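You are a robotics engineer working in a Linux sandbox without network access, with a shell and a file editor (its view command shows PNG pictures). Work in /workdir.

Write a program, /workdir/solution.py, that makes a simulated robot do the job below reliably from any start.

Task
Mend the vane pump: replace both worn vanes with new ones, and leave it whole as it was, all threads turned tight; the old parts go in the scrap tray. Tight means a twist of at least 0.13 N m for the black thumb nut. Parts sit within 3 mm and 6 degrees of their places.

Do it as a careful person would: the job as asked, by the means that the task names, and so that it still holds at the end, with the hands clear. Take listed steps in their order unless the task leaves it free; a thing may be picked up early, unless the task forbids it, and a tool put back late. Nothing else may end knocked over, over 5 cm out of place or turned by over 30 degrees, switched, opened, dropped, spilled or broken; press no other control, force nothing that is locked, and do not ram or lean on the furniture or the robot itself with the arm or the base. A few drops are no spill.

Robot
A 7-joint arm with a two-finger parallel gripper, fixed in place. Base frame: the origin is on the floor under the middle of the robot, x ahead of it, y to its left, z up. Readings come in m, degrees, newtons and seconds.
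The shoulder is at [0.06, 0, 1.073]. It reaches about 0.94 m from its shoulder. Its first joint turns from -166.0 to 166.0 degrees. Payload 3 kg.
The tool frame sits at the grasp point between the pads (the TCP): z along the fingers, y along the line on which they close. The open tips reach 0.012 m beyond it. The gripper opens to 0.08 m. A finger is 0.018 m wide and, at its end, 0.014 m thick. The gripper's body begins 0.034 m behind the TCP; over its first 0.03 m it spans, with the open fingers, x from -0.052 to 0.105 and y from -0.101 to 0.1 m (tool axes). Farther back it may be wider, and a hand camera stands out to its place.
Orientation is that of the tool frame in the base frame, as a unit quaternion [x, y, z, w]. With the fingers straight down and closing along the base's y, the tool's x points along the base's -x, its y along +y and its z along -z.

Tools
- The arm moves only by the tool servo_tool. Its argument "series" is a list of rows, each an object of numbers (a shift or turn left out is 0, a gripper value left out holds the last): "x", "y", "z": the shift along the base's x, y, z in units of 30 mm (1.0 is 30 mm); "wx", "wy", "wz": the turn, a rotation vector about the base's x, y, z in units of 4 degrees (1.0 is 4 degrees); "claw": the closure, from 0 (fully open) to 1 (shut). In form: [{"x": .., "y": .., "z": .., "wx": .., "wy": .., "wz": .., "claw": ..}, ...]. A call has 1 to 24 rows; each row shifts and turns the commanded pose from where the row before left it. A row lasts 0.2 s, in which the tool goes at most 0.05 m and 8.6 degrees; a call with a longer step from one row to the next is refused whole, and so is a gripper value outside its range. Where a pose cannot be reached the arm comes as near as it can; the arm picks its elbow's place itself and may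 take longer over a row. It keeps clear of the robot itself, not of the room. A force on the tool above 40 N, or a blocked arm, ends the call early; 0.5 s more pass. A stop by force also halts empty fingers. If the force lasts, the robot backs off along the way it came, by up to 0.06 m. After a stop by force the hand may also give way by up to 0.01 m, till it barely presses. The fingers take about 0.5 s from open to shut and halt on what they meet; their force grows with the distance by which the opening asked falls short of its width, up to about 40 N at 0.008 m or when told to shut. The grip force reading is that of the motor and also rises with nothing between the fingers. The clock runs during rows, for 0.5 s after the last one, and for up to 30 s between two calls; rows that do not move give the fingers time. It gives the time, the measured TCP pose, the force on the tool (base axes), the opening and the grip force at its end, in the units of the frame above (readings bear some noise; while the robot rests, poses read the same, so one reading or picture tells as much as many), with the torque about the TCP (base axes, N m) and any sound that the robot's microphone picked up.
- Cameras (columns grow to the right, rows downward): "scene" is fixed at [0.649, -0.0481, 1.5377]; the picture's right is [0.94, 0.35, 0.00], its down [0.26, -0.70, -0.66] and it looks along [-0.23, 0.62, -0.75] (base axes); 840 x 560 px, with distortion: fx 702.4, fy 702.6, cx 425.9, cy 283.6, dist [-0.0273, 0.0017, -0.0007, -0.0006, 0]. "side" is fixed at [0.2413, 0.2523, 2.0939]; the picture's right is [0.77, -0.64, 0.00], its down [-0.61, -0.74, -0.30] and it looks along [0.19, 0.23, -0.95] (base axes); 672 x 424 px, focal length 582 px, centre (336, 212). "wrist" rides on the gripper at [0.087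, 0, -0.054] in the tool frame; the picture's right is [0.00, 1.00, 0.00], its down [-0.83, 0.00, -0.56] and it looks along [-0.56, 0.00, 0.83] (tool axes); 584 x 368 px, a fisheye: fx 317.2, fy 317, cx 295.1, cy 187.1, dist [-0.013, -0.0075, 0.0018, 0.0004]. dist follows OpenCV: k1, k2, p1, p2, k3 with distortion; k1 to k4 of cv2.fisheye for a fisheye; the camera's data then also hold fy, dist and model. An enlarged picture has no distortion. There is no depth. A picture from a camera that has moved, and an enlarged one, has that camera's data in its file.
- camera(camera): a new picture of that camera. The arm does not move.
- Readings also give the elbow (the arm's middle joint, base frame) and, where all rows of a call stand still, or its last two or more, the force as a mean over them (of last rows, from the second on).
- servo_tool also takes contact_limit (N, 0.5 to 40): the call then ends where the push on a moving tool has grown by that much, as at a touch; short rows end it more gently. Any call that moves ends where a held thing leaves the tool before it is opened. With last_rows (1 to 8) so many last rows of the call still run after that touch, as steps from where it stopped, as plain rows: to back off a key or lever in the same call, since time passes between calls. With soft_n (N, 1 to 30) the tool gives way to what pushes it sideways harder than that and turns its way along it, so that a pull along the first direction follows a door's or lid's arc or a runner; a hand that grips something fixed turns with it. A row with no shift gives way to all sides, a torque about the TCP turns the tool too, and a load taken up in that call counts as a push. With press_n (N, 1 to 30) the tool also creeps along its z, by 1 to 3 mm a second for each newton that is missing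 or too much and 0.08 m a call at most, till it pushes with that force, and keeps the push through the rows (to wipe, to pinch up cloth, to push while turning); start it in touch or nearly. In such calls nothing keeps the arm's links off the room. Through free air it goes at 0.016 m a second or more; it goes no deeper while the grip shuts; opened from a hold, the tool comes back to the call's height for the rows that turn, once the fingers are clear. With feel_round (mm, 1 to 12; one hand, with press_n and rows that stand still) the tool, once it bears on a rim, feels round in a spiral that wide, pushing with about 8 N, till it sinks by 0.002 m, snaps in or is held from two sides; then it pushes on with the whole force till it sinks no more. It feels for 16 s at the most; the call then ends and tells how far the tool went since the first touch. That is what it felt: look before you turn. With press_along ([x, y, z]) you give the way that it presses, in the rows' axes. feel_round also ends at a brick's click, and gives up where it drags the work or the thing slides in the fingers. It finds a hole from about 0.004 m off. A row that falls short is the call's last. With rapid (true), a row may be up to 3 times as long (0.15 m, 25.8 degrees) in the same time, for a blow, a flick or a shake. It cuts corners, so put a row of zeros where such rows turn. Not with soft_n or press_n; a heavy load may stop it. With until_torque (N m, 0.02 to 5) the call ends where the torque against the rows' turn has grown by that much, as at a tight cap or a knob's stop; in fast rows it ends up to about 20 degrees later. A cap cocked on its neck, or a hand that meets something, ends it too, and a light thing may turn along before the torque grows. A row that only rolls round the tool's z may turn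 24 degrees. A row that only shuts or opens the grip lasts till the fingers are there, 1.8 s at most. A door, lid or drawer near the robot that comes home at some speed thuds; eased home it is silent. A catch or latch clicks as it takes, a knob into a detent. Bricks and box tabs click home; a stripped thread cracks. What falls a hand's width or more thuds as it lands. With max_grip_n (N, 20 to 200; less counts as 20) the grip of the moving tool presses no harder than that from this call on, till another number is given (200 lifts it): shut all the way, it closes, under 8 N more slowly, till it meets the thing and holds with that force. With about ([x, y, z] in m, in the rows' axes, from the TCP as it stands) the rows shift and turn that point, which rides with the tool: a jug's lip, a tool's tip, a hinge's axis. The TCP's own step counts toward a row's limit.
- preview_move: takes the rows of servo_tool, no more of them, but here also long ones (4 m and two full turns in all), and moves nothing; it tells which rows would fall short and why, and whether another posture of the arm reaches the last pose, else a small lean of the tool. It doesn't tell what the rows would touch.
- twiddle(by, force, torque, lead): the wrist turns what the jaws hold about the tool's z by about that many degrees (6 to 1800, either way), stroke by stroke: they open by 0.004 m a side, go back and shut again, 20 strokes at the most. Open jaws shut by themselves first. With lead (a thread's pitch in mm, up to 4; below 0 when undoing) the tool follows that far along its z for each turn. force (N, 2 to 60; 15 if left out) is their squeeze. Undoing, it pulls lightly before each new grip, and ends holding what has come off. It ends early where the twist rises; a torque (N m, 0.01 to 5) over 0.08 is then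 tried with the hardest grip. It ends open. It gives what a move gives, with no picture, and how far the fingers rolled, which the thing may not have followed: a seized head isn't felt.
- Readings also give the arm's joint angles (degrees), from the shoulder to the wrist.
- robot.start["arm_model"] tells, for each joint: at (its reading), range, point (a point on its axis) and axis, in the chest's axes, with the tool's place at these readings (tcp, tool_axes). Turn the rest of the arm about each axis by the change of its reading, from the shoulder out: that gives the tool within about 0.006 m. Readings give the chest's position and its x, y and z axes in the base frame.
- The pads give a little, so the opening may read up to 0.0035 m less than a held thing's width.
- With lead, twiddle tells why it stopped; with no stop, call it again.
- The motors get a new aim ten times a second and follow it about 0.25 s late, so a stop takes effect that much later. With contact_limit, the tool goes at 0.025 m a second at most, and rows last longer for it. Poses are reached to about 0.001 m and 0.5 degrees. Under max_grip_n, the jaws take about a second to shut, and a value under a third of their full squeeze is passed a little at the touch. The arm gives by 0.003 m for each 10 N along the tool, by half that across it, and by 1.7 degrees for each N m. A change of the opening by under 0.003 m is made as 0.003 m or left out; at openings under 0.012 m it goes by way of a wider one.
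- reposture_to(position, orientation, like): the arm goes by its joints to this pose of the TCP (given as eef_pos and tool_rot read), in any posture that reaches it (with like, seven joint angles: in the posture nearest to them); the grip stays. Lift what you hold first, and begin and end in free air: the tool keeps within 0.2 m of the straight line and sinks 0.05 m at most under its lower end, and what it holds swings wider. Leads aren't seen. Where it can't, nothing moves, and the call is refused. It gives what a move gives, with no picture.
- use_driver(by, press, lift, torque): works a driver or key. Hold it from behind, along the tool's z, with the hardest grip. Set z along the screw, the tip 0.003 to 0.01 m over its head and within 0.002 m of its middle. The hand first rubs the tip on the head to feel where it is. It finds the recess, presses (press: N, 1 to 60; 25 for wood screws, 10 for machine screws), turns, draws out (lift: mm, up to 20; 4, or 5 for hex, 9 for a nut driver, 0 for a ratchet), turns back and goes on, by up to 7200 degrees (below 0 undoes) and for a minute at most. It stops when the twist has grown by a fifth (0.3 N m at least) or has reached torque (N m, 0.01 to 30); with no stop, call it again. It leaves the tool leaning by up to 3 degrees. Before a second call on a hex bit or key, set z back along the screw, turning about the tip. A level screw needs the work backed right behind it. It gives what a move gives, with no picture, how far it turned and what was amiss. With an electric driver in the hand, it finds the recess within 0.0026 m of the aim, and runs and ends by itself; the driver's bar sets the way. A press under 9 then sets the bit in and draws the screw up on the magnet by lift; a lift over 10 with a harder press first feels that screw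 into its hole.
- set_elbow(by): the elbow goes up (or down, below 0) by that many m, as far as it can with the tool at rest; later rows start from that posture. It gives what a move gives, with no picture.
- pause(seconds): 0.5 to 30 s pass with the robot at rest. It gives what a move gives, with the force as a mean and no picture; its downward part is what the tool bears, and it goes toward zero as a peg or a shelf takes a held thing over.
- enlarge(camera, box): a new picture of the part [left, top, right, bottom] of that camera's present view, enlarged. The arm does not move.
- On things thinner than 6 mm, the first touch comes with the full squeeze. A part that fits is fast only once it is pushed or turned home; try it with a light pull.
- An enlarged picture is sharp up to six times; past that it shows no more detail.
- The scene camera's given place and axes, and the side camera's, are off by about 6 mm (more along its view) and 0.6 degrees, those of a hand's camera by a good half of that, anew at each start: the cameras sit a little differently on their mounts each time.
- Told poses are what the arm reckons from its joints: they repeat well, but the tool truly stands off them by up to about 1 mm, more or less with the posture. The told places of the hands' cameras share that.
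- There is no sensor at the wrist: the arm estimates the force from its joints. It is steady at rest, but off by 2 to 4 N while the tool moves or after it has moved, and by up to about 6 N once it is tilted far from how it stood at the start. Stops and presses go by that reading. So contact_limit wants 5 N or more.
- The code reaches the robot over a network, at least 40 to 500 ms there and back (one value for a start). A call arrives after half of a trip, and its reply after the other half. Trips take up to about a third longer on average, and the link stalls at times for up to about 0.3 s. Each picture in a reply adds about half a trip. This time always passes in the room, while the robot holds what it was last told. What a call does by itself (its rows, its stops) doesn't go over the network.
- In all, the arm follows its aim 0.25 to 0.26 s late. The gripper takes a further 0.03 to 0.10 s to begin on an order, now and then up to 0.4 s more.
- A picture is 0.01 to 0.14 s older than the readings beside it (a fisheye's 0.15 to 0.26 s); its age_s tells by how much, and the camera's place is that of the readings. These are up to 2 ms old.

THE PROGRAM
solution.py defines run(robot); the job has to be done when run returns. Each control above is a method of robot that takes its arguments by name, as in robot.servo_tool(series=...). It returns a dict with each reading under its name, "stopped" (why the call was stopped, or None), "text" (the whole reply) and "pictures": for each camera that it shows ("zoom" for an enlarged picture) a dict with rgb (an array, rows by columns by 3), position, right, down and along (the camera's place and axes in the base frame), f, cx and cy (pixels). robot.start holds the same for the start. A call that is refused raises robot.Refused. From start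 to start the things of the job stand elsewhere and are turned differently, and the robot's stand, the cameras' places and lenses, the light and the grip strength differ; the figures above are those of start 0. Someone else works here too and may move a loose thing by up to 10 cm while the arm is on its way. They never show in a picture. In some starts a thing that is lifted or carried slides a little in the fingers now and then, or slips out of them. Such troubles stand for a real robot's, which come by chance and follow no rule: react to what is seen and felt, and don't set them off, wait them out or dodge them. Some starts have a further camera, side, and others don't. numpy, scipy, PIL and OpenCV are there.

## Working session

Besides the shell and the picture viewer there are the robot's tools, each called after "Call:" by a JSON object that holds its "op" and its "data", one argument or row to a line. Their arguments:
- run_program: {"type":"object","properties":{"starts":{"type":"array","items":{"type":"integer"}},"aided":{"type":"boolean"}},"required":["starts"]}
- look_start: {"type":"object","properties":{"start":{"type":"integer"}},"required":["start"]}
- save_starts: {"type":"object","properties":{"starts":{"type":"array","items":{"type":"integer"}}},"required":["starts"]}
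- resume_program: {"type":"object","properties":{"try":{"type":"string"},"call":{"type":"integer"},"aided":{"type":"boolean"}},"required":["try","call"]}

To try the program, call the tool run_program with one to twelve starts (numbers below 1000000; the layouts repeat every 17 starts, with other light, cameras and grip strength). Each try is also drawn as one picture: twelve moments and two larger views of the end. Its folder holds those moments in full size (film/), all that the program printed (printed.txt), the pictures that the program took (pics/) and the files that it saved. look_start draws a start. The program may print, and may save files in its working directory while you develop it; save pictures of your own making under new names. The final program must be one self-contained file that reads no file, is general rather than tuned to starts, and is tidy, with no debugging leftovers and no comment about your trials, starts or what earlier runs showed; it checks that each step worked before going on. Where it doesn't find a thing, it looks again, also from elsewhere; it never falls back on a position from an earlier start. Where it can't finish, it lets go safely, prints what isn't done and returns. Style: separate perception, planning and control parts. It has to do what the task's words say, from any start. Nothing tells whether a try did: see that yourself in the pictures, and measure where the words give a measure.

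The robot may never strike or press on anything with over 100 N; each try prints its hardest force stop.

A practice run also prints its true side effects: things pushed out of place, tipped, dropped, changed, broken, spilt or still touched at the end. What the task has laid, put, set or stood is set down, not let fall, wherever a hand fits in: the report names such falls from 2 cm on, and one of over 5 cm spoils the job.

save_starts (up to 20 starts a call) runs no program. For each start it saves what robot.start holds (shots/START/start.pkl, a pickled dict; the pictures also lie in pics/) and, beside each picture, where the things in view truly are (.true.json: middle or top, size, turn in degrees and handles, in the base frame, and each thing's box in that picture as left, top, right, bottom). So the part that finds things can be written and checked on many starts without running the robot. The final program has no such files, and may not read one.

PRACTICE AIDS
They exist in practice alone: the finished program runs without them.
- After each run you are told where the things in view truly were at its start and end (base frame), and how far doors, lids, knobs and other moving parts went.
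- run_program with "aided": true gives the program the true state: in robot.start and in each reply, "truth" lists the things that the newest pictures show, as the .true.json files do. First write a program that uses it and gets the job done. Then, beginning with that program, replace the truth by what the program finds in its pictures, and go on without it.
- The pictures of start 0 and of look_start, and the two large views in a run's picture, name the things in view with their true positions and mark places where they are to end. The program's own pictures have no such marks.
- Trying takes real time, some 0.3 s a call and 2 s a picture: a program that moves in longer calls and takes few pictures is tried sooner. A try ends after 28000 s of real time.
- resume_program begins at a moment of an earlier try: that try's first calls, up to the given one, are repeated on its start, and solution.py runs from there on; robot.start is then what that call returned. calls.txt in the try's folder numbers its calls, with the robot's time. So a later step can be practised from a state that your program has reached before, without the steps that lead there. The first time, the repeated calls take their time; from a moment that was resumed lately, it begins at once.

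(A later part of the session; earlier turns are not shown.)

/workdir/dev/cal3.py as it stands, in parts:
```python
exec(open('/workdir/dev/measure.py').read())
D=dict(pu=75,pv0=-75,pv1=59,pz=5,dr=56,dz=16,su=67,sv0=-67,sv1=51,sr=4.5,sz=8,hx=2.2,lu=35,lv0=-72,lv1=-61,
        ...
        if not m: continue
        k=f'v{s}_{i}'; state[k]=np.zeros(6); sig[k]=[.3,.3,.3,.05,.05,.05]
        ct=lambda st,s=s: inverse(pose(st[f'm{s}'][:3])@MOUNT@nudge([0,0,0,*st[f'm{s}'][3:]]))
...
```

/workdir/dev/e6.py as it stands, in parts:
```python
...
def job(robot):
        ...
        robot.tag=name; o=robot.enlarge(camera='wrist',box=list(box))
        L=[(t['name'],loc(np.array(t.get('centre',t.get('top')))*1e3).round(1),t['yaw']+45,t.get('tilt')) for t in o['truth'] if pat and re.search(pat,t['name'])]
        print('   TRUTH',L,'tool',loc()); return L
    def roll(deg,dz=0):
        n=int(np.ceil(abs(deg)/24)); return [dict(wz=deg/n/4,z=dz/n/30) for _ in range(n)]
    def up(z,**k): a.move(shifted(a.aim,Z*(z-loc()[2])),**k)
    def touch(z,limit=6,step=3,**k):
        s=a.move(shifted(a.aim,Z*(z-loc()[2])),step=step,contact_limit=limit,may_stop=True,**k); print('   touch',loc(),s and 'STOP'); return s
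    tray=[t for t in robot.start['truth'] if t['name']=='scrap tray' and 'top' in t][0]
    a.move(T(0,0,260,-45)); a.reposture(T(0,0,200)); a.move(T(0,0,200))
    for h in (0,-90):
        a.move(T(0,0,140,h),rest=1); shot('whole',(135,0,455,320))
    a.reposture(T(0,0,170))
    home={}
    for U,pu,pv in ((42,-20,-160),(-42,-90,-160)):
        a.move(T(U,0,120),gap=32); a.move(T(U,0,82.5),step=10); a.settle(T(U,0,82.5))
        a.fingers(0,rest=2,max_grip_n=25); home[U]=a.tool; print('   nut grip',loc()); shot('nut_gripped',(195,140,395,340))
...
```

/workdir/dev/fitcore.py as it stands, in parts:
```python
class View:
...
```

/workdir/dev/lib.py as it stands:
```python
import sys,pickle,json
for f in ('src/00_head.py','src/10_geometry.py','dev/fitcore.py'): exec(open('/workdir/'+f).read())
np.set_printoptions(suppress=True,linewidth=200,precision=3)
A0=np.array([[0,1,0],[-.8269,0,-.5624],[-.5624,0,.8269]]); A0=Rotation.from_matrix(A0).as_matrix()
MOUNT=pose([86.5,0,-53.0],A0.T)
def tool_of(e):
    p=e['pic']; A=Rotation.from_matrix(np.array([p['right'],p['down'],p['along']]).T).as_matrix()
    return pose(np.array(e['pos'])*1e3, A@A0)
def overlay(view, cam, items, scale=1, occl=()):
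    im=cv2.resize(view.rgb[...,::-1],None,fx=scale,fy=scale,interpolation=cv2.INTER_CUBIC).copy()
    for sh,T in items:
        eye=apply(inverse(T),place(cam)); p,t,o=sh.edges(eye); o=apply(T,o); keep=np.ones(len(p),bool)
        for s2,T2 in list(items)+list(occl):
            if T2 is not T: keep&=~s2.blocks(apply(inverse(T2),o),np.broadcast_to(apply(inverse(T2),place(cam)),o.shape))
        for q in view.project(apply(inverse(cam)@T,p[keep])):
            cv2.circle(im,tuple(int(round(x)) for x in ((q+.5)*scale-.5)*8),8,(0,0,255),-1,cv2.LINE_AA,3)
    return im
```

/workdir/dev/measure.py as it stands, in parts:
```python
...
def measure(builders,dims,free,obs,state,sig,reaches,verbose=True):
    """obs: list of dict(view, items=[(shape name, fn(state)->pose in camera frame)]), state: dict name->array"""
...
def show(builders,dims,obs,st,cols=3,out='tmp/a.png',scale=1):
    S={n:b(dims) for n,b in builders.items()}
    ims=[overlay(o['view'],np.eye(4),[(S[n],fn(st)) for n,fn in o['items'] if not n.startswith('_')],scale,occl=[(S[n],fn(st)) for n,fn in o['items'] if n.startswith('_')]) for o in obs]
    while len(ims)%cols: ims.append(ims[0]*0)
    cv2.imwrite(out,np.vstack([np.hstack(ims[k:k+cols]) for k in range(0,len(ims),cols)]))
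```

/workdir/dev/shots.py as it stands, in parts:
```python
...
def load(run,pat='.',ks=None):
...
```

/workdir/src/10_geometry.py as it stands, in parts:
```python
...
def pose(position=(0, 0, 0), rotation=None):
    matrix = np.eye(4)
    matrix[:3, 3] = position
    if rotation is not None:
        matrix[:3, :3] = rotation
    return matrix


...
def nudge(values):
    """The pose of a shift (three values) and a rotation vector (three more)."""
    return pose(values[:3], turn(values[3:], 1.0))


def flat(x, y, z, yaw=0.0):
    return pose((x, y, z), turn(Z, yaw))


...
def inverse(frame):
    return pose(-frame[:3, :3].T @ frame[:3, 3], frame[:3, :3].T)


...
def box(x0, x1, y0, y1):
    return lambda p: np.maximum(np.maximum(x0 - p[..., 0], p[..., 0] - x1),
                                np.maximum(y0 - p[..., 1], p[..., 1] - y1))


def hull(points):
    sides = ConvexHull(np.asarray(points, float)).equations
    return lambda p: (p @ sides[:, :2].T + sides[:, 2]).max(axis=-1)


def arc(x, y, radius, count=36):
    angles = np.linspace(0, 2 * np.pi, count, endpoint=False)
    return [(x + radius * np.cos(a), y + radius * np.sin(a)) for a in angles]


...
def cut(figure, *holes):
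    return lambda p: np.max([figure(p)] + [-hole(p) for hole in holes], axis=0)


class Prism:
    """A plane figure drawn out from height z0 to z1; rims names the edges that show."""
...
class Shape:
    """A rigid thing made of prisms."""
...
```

```bash
cd /workdir && cat dev/measure.py; python - <<'E'
import sys; sys.path.insert(0,'dev')
from shots import load
import glob
for r in sorted(glob.glob('runs/009*')+glob.glob('runs/010*')):
    L=load(r[5:]); from collections import Counter
    print(r[5:],dict(Counter(e['name'] for e in L)))
E
```

```text
exec(open('/workdir/dev/lib.py').read())
U_=np.array([.70711,-.70711,0]); V_=np.array([.70711,.70711,0])
class Dm(dict):
    __getattr__=dict.__getitem__
def owner(S,p):
    k=np.array([np.abs(pr.figure(p[:,:2]))+np.maximum(0,np.maximum(pr.z0-p[:,2],p[:,2]-pr.z1)) for pr in S.prisms]).argmin(0)
    return k
def moved(S,S2,p,k):
    q=p.copy()
    for i,(a,b) in enumerate(zip(S.prisms,S2.prisms)):
        m=k==i
        if not m.any(): continue
        xy=p[m,:2]; n=unit(np.stack([a.figure(xy+d)-a.figure(xy-d) for d in .01*np.eye(2)],-1))
        q[m,:2]=xy-n*(b.figure(xy)-a.figure(xy))[:,None]
        q[m,2]=b.z0+(p[m,2]-a.z0)/(a.z1-a.z0)*(b.z1-b.z0)
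    return q
def measure(builders,dims,free,obs,state,sig,reaches,verbose=True):
    """obs: list of dict(view, items=[(shape name, fn(state)->pose in camera frame)]), state: dict name->array"""
    keys=list(state); x0=np.concatenate([state[k] for k in keys]); idx=np.cumsum([0]+[len(state[k]) for k in keys])
    sg=np.concatenate([np.broadcast_to(sig[k],len(state[k])) for k in keys]); x=x0.copy(); d0=Dm(dims); dims=Dm(dims)
    un=lambda x:{k:x[idx[i]:idx[i+1]] for i,k in enumerate(keys)}
    for reach in reaches:
        S={n:b(dims) for n,b in builders.items()}
        S2={f:{n:b(Dm(dims,**{f:dims[f]+.05})) for n,b in builders.items()} for f in free}
        J=[];r=[];W=[]
        for o in obs:
            vw=o['view']; Ts=[fn(un(x)) for n,fn in o['items']]
            for (n,fn),T in zip(o['items'],Ts):
                if n.startswith('_'): continue
                p,t,off=S[n].edges(place(inverse(T))); keep=np.ones(len(p),bool); off=apply(T,off)
                for (n2,_),T2 in zip(o['items'],Ts):
                    if T2 is not T: keep&=~S[n2].blocks(apply(inverse(T2),off),np.broadcast_to(place(inverse(T2)),off.shape))
                px=vw.project(apply(T,p)); keep&=(px>4).all(1)&(px<vw.size-5).all(1)
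                p,t,px=p[keep],t[keep],px[keep]
                if not len(p): continue
                tp=unit(vw.project(apply(T,p+.1*t))-px); nr=tp[:,::-1]*[-1,1]
                e,s=vw.find_edges(px,nr,reach)
                w=s/(s+.15)*(s>.05)/np.sqrt(1+(e/(.2*reach+.3))**2)
                j=np.zeros((len(p),len(x)+len(free)))
                for i in range(len(x)):
                    xx=x.copy(); xx[i]+=.01; T3=fn(un(xx))
                    if not np.array_equal(T3,T): j[:,i]=((vw.project(apply(T3,p))-px)*nr).sum(1)/.01
                k=owner(S[n],p)
                for i,f in enumerate(free): j[:,len(x)+i]=((vw.project(apply(T,moved(S[n],S2[f][n],p,k)))-px)*nr).sum(1)/.05
                J.append(j);r.append(e);W.append(w)
        J=np.vstack(J);r=np.concatenate(r);W=np.concatenate(W)/1.5
        P=np.diag(np.concatenate([1/sg,np.full(len(free),1/3.)])); pr=P@np.concatenate([x0-x,[d0[f]-dims[f] for f in free]])
        A=np.vstack([J*W[:,None],P]); dx=np.linalg.lstsq(A,np.concatenate([r*W,pr]),rcond=None)[0]
        x+=dx[:len(x)]
        for i,f in enumerate(free): dims[f]+=dx[len(x)+i]
        if verbose: print(reach,len(r),'med',np.median(np.abs(r[W>.1])).round(2))
    sd=np.sqrt(np.diag(np.linalg.inv(A.T@A)))[len(x):]
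    print(', '.join(f'{f}={dims[f]:.2f}({s:.2f})' for f,s in zip(free,sd)))
    return dims,un(x)
def show(builders,dims,obs,st,cols=3,out='tmp/a.png',scale=1):
    S={n:b(dims) for n,b in builders.items()}
    ims=[overlay(o['view'],np.eye(4),[(S[n],fn(st)) for n,fn in o['items'] if not n.startswith('_')],scale,occl=[(S[n],fn(st)) for n,fn in o['items'] if n.startswith('_')]) for o in obs]
    while len(ims)%cols: ims.append(ims[0]*0)
    cv2.imwrite(out,np.vstack([np.hstack(ims[k:k+cols]) for k in range(0,len(ims),cols)]))
009_start0 {'whole': 2, 'nut_gripped': 2, 'nut_in_hand': 4, 'baffle_gripped': 1, 'baffle_hand': 1, 'cover_gripped': 1, 'cover_hand': 1, 'ring_gripped': 1, 'ring_hand': 1, 'rotor': 1, 'vane_open': 2, 'vane_gripped': 2, 'worn_hand': 4, 'tray': 2, 'rack': 3, 'rack_close': 2, 'new_gripped': 2, 'new_hand': 2, 'new_over': 2, 'new_in': 3, 'squeezed': 1, 'ring_table': 1, 'ring_over': 1, 'ring_on': 1, 'cover_table': 1, 'cover_over': 1, 'cover_on': 1, 'baffle_table': 1, 'baffle_over': 1, 'baffle_on': 1, 'nut_table': 2, 'nut_over': 2, 'done': 2}
009_start14 {'whole': 2, 'nut_gripped': 2, 'nut_in_hand': 4, 'baffle_gripped': 1, 'baffle_hand': 1, 'cover_gripped': 1, 'abort': 2}
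009_start2 {'whole': 2, 'nut_gripped': 2, 'nut_in_hand': 4, 'baffle_gripped': 1, 'baffle_hand': 1, 'cover_gripped': 1, 'cover_hand': 1, 'ring_gripped': 1, 'ring_hand': 1, 'rotor': 1, 'vane_open': 2, 'vane_gripped': 2, 'worn_hand': 4, 'tray': 2, 'rack': 3, 'rack_close': 2, 'new_gripped': 2, 'new_hand': 2, 'new_over': 2, 'new_in': 3, 'squeezed': 1, 'ring_table': 1, 'ring_over': 1, 'ring_on': 1, 'cover_table': 1, 'cover_over': 1, 'cover_on': 1, 'baffle_table': 1, 'baffle_over': 1, 'baffle_on': 1, 'nut_table': 2, 'nut_over': 2, 'done': 2}
009_start5 {'whole': 2, 'nut_gripped': 2, 'nut_in_hand': 4, 'baffle_gripped': 1, 'baffle_hand': 1, 'cover_gripped': 1, 'cover_hand': 1, 'ring_gripped': 1, 'ring_hand': 1, 'rotor': 1, 'vane_open': 2, 'vane_gripped': 2, 'worn_hand': 4, 'tray': 2, 'rack': 3, 'rack_close': 2, 'new_gripped': 2, 'new_hand': 2, 'new_over': 2, 'new_in': 3, 'squeezed': 1, 'ring_table': 1, 'ring_over': 1, 'ring_on': 1, 'cover_table': 1, 'cover_over': 1, 'cover_on': 1, 'baffle_table': 1, 'baffle_over': 1, 'baffle_on': 1, 'nut_table': 2, 'nut_over': 2, 'done': 2}
009_start7 {'whole': 2, 'nut_gripped': 2, 'nut_in_hand': 4, 'baffle_gripped': 1, 'baffle_hand': 1, 'cover_gripped': 1, 'cover_hand': 1, 'ring_gripped': 1, 'ring_hand': 1, 'abort': 2}
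009_start9 {'whole': 2, 'nut_gripped': 2, 'nut_in_hand': 4, 'baffle_gripped': 1, 'baffle_hand': 1, 'cover_gripped': 1, 'cover_hand': 1, 'ring_gripped': 1, 'ring_hand': 1, 'rotor': 1, 'vane_open': 2, 'vane_gripped': 2, 'worn_hand': 4, 'tray': 2, 'rack': 3, 'rack_close': 2, 'new_gripped': 2, 'new_hand': 2, 'new_over': 2, 'new_in': 3, 'squeezed': 1, 'ring_table': 1, 'ring_over': 1, 'ring_on': 1, 'cover_table': 1, 'cover_over': 1, 'cover_on': 1, 'baffle_table': 1, 'baffle_over': 1, 'baffle_on': 1, 'nut_table': 2, 'nut_over': 2, 'done': 2}
010_start0 {'whole': 4, 'nut_in_hand': 2, 'baffle_hand': 1, 'cover_hand': 1, 'ring_hand': 1, 'vane_try': 10, 'ring_on': 4, 'cover_on': 4, 'baffle_on': 4, 'nut_turn': 21, 'done': 2, 'lean': 7}
010_start1 {'whole': 4, 'nut_in_hand': 2, 'abort': 2}
010_start10 {'whole': 4, 'nut_in_hand': 2, 'baffle_hand': 1, 'cover_hand': 1, 'ring_hand': 1, 'vane_try': 10, 'ring_on': 4, 'abort': 2}
010_start11 {'whole': 4, 'nut_in_hand': 2, 'baffle_hand': 1, 'cover_hand': 1, 'ring_hand': 1, 'vane_try': 10, 'ring_on': 4, 'cover_on': 4, 'baffle_on': 4, 'nut_turn': 18, 'done': 2, 'lean': 7}
010_start13 {'whole': 4, 'nut_in_hand': 2, 'baffle_hand': 1, 'cover_hand': 1, 'ring_hand': 1, 'vane_try': 10, 'ring_on': 4, 'cover_on': 4, 'baffle_on': 3, 'abort': 2}
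010_start17 {'whole': 4, 'nut_in_hand': 2, 'baffle_hand': 1, 'cover_hand': 1, 'ring_hand': 1, 'vane_try': 10, 'ring_on': 4, 'cover_on': 4, 'baffle_on': 4, 'nut_turn': 20, 'done': 2, 'lean': 7}
010_start2 {'whole': 4, 'nut_in_hand': 2, 'baffle_hand': 1, 'cover_hand': 1, 'ring_hand': 1, 'vane_try': 10, 'ring_on': 4, 'cover_on': 4, 'baffle_on': 4, 'nut_turn': 21, 'done': 2, 'lean': 7}
010_start4 {'whole': 4, 'nut_in_hand': 2, 'baffle_hand': 1, 'cover_hand': 1, 'ring_hand': 1, 'vane_try': 10, 'abort': 2}
```

```bash
cd /workdir && python dev/shots.py 009_start0 'rack|tray|rotor|nut_table|new_in|squeezed' 5 300 2>&1 | tail -3
```

```text
(no output)
```

View /workdir/tmp/a.png

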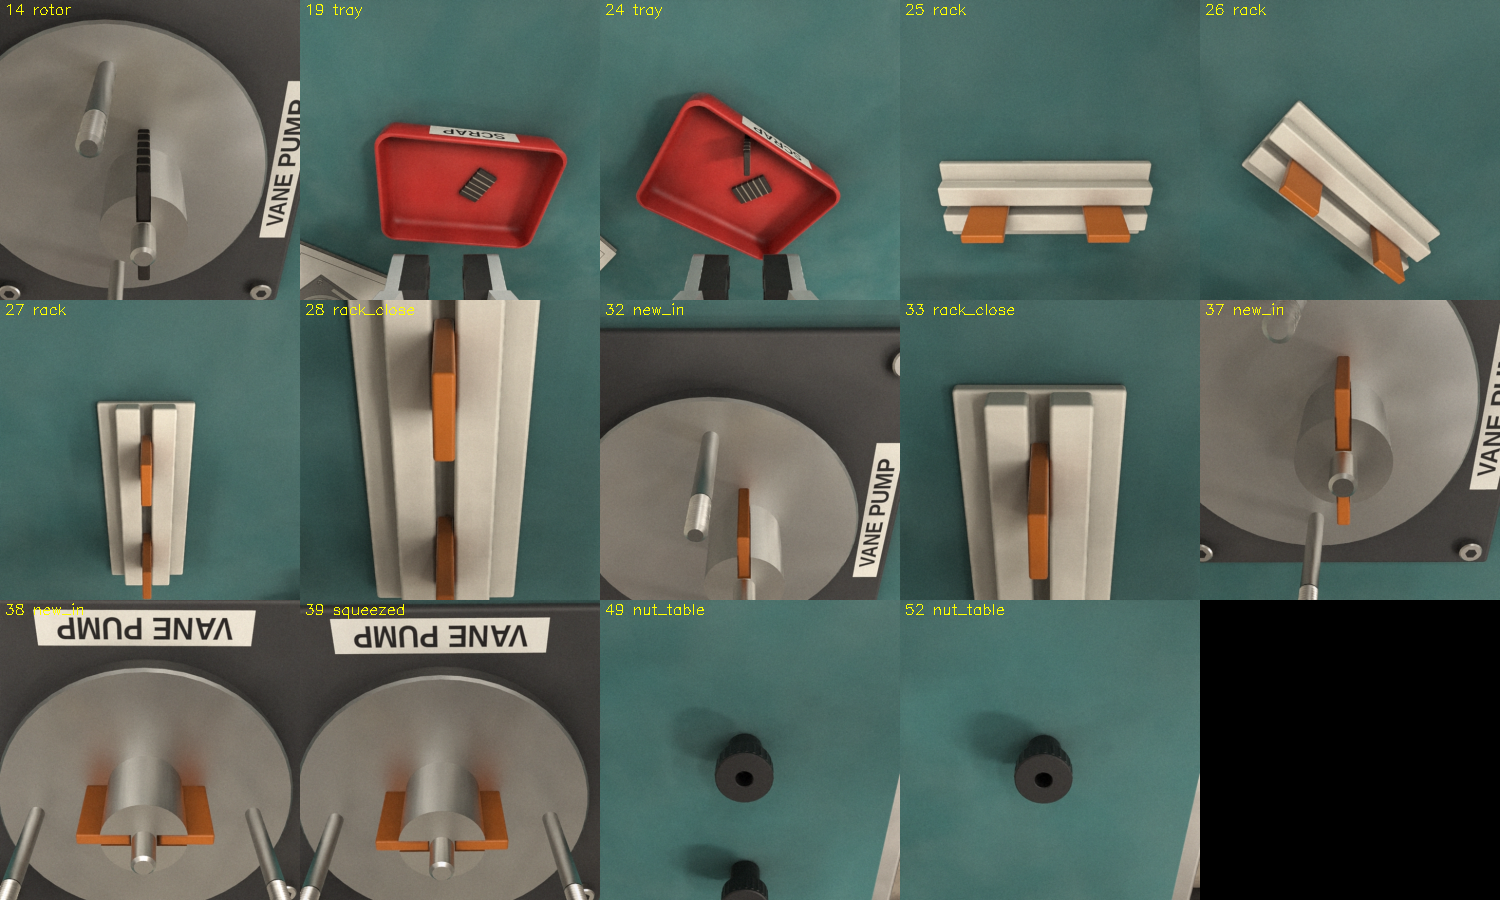

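```bash
cd /workdir && cat > dev/cal4.py <<'E'
exec(open('/workdir/dev/measure.py').read())
sys.path.insert(0,'/workdir/dev'); from shots import load
D=dict(ru=52,rv=20,rz=4,lu=52,l0=2.5,l1=12.5,lz=16, tu=65,tv=50,tr=9,tz=25,tw=3,tf=4, vu=8.5,vt=2,vz=29)
def rr(a,b,r): return hull([p for x in(-1,1) for y in (-1,1) for p in arc(x*(a-r),y*(b-r),r)])
def rack(d): return Shape(Prism(box(-d.ru,d.ru,-d.rv,d.rv),0,d.rz,'top'),Prism(box(-d.lu,d.lu,d.l0,d.l1),d.rz,d.lz),Prism(box(-d.lu,d.lu,-d.l1,-d.l0),d.rz,d.lz))
def tray(d): return Shape(Prism(cut(rr(d.tu,d.tv,d.tr),rr(d.tu-d.tw,d.tv-d.tw,d.tr-d.tw)),0,d.tz,spacing=3))
def vane(d): return Shape(Prism(box(-d.vu,d.vu,-d.vt,d.vt),0,d.vz,spacing=1))
B=dict(rack=rack,tray=tray,vane=vane)
obs=[];state={};sig={}
for s in (0,5,9):
    state[f'm{s}']=np.zeros(6); sig[f'm{s}']=[2,2,2,.3,.3,.3]
    tj=json.load(open(f'shots/{s}/pics/000_scene.true.json'))['things']
    nv=[np.array(t['centre'])*1e3 for t in tj if t['name']=='new vane']; tr=[t for t in tj if t['name']=='scrap tray'][0]
    R0=flat(*(nv[0]+nv[1])[:2]/2,740,-45); T0=flat(tr['top'][0]*1e3,tr['top'][1]*1e3,740,tr['yaw'])
    for k in ('r','t','a','b'): state[f'{k}{s}']=np.zeros(4); sig[f'{k}{s}']=[2,2,.3,1]
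    for i,e in enumerate(load(f'009_start{s}','rack$|tray')):
        k=f'v{s}_{i}'; state[k]=np.zeros(6); sig[k]=[.3,.3,.3,.05,.05,.05]
        ct=lambda st,s=s,k=k,tool=tool_of(e): inverse(pose(st[f'm{s}'][:3])@MOUNT@nudge([0,0,0,*st[f'm{s}'][3:]]))@inverse(tool@nudge(st[k]))
        if e['name']=='rack':
            items=[('rack',lambda st,ct=ct,s=s,R0=R0: ct(st)@R0@flat(*st[f'r{s}']))]+[('vane',lambda st,ct=ct,s=s,R0=R0,a=a,n=n: ct(st)@R0@flat(a,0,4)@flat(*st[f'{n}{s}'])) for a,n in((-26,'a'),(26,'b'))]
        else: items=[('tray',lambda st,ct=ct,s=s,T0=T0: ct(st)@T0@flat(*st[f't{s}']))]
        obs.append(dict(view=View(e['pic'],None),items=items,name=e['name']))
d,st=measure(B,D,[f for f in D if f!='tf'],obs,state,sig,[14,12,10,8,6,4,3,3],False)
for k in st: print(k,st[k]) if k[0]!='v' else 0
show(B,d,[obs[i] for i in (0,2,3,4,5,6)],st)
E
python dev/cal4.py
```

```text
ru=50.39(0.16), rv=19.93(0.06), rz=2.99(0.54), lu=51.29(0.16), l0=2.35(0.02), l1=11.71(0.04), lz=13.71(0.54), tu=64.41(0.25), tv=48.98(0.19), tr=9.44(0.22), tz=23.98(0.16), tw=0.39(0.05), vu=8.46(0.03), vt=2.02(0.02), vz=30.13(0.51)
m0 [-0.542  0.181  1.861 -0.105  0.266  0.055]
r0 [-0.934  1.039 -1.061  0.038]
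t0 [-0.14   1.448 -0.053  0.44 ]
a0 [ 1.551 -0.624  0.714 -0.812]
b0 [ 0.989  0.594  0.436 -0.444]
m5 [-1.641 -0.183  0.173 -0.039 -0.166  0.021]
r5 [-2.05  -0.126  1.089 -0.024]
t5 [-0.789  0.579 -0.035  0.464]
a5 [-0.645 -0.177 -0.527  0.671]
b5 [-0.336 -0.082 -0.523  0.605]
m9 [ 2.54   0.61  -0.817 -0.625 -0.379 -0.067]
r9 [ 0.702 -0.332 -0.061 -0.179]
t9 [ 0.436 -0.536  0.149 -0.246]
a9 [-0.784 -0.365 -0.182  1.031]
b9 [ 0.331 -0.475  0.075  0.835]
```

View /workdir/tmp/a.png

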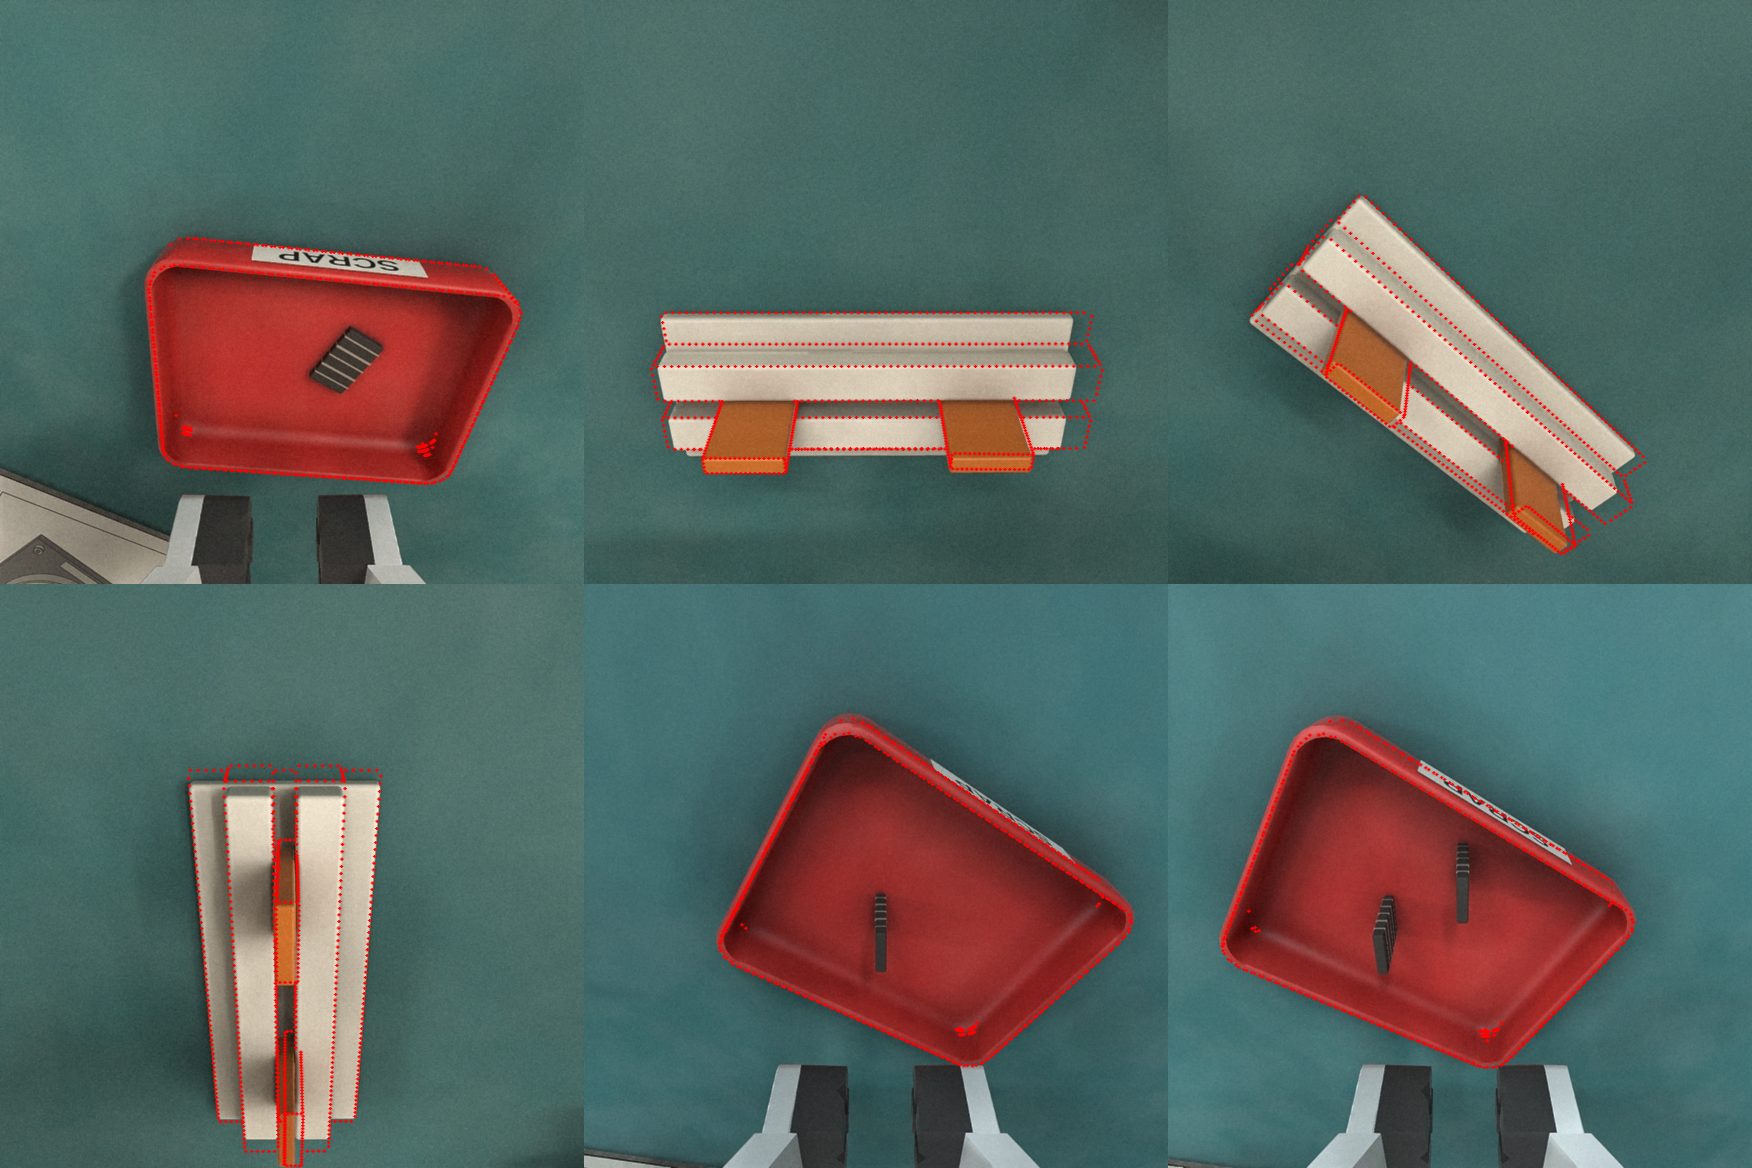

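```bash
cd /workdir && python - <<'E'
import sys,pickle,glob,numpy as np,cv2,json
sys.path.insert(0,'dev')
from shots import load
np.set_printoptions(precision=2,suppress=True,linewidth=200)
def st(im,x,y,r=6):
    h,w=im.shape[:2]; x=int(x*w); y=int(y*h); c=np.median(im[y-r:y+r,x-r:x+r].reshape(-1,3),0)+4.
    return f"({np.log(c[0]/c[1]):+.2f} {np.log(c[2]/c[1]):+.2f} {c.max():3.0f})"
for r in ('009_start0','009_start2','009_start5','009_start9'):
    L={}
    for e in load(r): L.setdefault(e['name'],e)
    g=lambda n:L[n]['pic']['rgb']
    print(r,'mat',st(g('nut_table'),.2,.2),st(g('rack'),.2,.2),st(g('ring_hand'),.2,.15),'nut',st(g('nut_table'),.43,.57,3),'baffle',st(g('baffle_hand'),.52,.8),st(g('baffle_hand'),.52,.55),'cover',st(g('cover_hand'),.45,.7),'ring',st(g('ring_hand'),.53,.4),st(g('ring_hand'),.53,.53,3),
      'vane',st(g('rack'),.28,.72,3),'rack',st(g('rack'),.5,.64,3),'plate',st(g('whole'),.5,.2,3))
print(L['whole']['rot'],{k:v for k,v in L['whole']['pic'].items() if k!='rgb'})
for s in range(17):
    p=pickle.load(open(f'shots/{s}/start.pkl','rb'))['pictures']; tj=json.load(open(f'shots/{s}/pics/000_scene.true.json'))['things']
    b=[t for t in tj if t['name']=='oil baffle'][0]['box']; im=p['scene']['rgb']; w=p['wrist']['rgb'].reshape(-1,3)+4.; k=np.log(w[:,0]/w[:,1]); m=np.median(w[k<-.25],0) if (k<-.25).any() else np.ones(3)
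    print(s,'brass',st(im,(b[0]+b[2])/2/840,(b[1]*.6+b[3]*.4)/560,3),'wrist mat',np.log(m[[0,2]]/m[1]),m[1],'k1',p['scene']['dist'][0],p['scene']['f'],p['wrist']['f'],p['wrist']['rgb'].shape,p['wrist'].get('model'))
E
```

```text
009_start0 mat (-0.42 -0.06 105) (-0.35 -0.06 116) (-0.33 -0.05 113) nut (+0.05 -0.08  57) baffle (+0.23 -0.94 116) (+0.30 -1.33 123) cover (+0.05 -0.09 116) ring (-0.32 -0.05  62) (+0.04 -0.05  78) vane (+0.57 -0.72 171) rack (+0.06 -0.10 220) plate (+0.04 -0.05  83)
009_start2 mat (-0.48 +0.04 116) (-0.38 +0.05 133) (-0.37 +0.03 117) nut (+0.02 +0.06  51) baffle (+0.19 -0.77 117) (+0.28 -1.23 136) cover (+0.03 +0.03 119) ring (-0.38 +0.06  64) (-0.01 +0.05  87) vane (+0.53 -0.59 177) rack (+0.01 -0.02 184) plate (+0.00 +0.05  81)
009_start5 mat (-0.51 +0.01 109) (-0.44 +0.01 135) (-0.41 +0.01 113) nut (-0.06 +0.01  56) baffle (+0.14 -0.83 108) (+0.26 -1.58 132) cover (-0.02 -0.01 131) ring (-0.39 +0.03  64) (-0.38 -0.05  10) vane (+0.48 -0.64 182) rack (-0.03 -0.05 238) plate (-0.06 +0.01  70)
009_start9 mat (-0.49 -0.01 122) (-0.39 -0.01 127) (-0.38 -0.02 116) nut (+0.00 +0.00  56) baffle (+0.18 -0.83 127) (+0.29 -1.59 151) cover (+0.02 -0.03 114) ring (-0.35 +0.03  69) (-0.04 +0.11  15) vane (+0.52 -0.65 173) rack (+0.01 -0.06 222) plate (-0.02 -0.01  80)
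[0.924, -0.383, -0.002, -0.002] {'position': array([0.47, 0.35, 0.93]), 'right': array([-0.71, -0.71, -0.  ]), 'down': array([-0.58,  0.58,  0.57]), 'along': array([-0.4 ,  0.4 , -0.82]), 'f': 450.3, 'cx': 292.1, 'cy': 350.9, 'age_s': 0.224}
0 brass (+0.22 -0.97 132) wrist mat [-0.4  -0.05] 113.0 k1 -0.0273 702.4 317.2 (368, 584, 3) fisheye
1 brass (+0.24 -0.88 119) wrist mat [-0.35 -0.02] 118.0 k1 -0.0273 740.7 317.2 (368, 584, 3) fisheye
2 brass (+0.18 -0.83 107) wrist mat [-0.44  0.05] 95.0 k1 -0.0273 605.3 317.2 (368, 584, 3) fisheye
3 brass (+0.20 -0.92 126) wrist mat [-0.42 -0.05] 87.0 k1 -0.0273 740.7 317.2 (368, 584, 3) fisheye
4 brass (+0.23 -0.84 130) wrist mat [-0.42  0.  ] 100.0 k1 -0.0273 740.7 317.2 (368, 584, 3) fisheye
5 brass (+0.19 -0.85 135) wrist mat [-0.47  0.01] 118.0 k1 -0.0273 571.2 317.2 (368, 584, 3) fisheye
6 brass (+0.21 -0.89 140) wrist mat [-0.37 -0.02] 117.0 k1 -0.0273 740.7 317.2 (368, 584, 3) fisheye
7 brass (+0.20 -0.89 124) wrist mat [-0.4  -0.03] 97.0 k1 -0.0273 723.0 317.2 (368, 584, 3) fisheye
8 brass (+0.21 -0.98 105) wrist mat [-0.43 -0.05] 75.0 k1 -0.0273 740.7 317.2 (368, 584, 3) fisheye
9 brass (+0.17 -0.90 108) wrist mat [-0.44 -0.01] 101.0 k1 -0.0273 648.4 317.2 (368, 584, 3) fisheye
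10 brass (+0.17 -0.87 153) wrist mat [-0.43  0.  ] 125.0 k1 -0.0273 740.7 317.2 (368, 584, 3) fisheye
11 brass (+0.24 -0.95 128) wrist mat [-0.38 -0.03] 99.0 k1 -0.0273 740.7 317.2 (368, 584, 3) fisheye
12 brass (+0.25 -0.94 147) wrist mat [-0.41 -0.01] 111.0 k1 -0.0273 740.7 317.2 (368, 584, 3) fisheye
13 brass (+0.18 -0.91 130) wrist mat [-0.39 -0.06] 80.0 k1 -0.0273 701.1 317.2 (368, 584, 3) fisheye
14 brass (+0.21 -0.96 107) wrist mat [-0.4  -0.03] 94.0 k1 -0.0273 740.7 317.2 (368, 584, 3) fisheye
15 brass (+0.21 -0.91 120) wrist mat [-0.38 -0.03] 88.0 k1 -0.0273 740.7 317.2 (368, 584, 3) fisheye
16 brass (+0.15 -0.88 112) wrist mat [-0.45 -0.01] 91.0 k1 -0.0273 678.7 317.2 (368, 584, 3) fisheye
```

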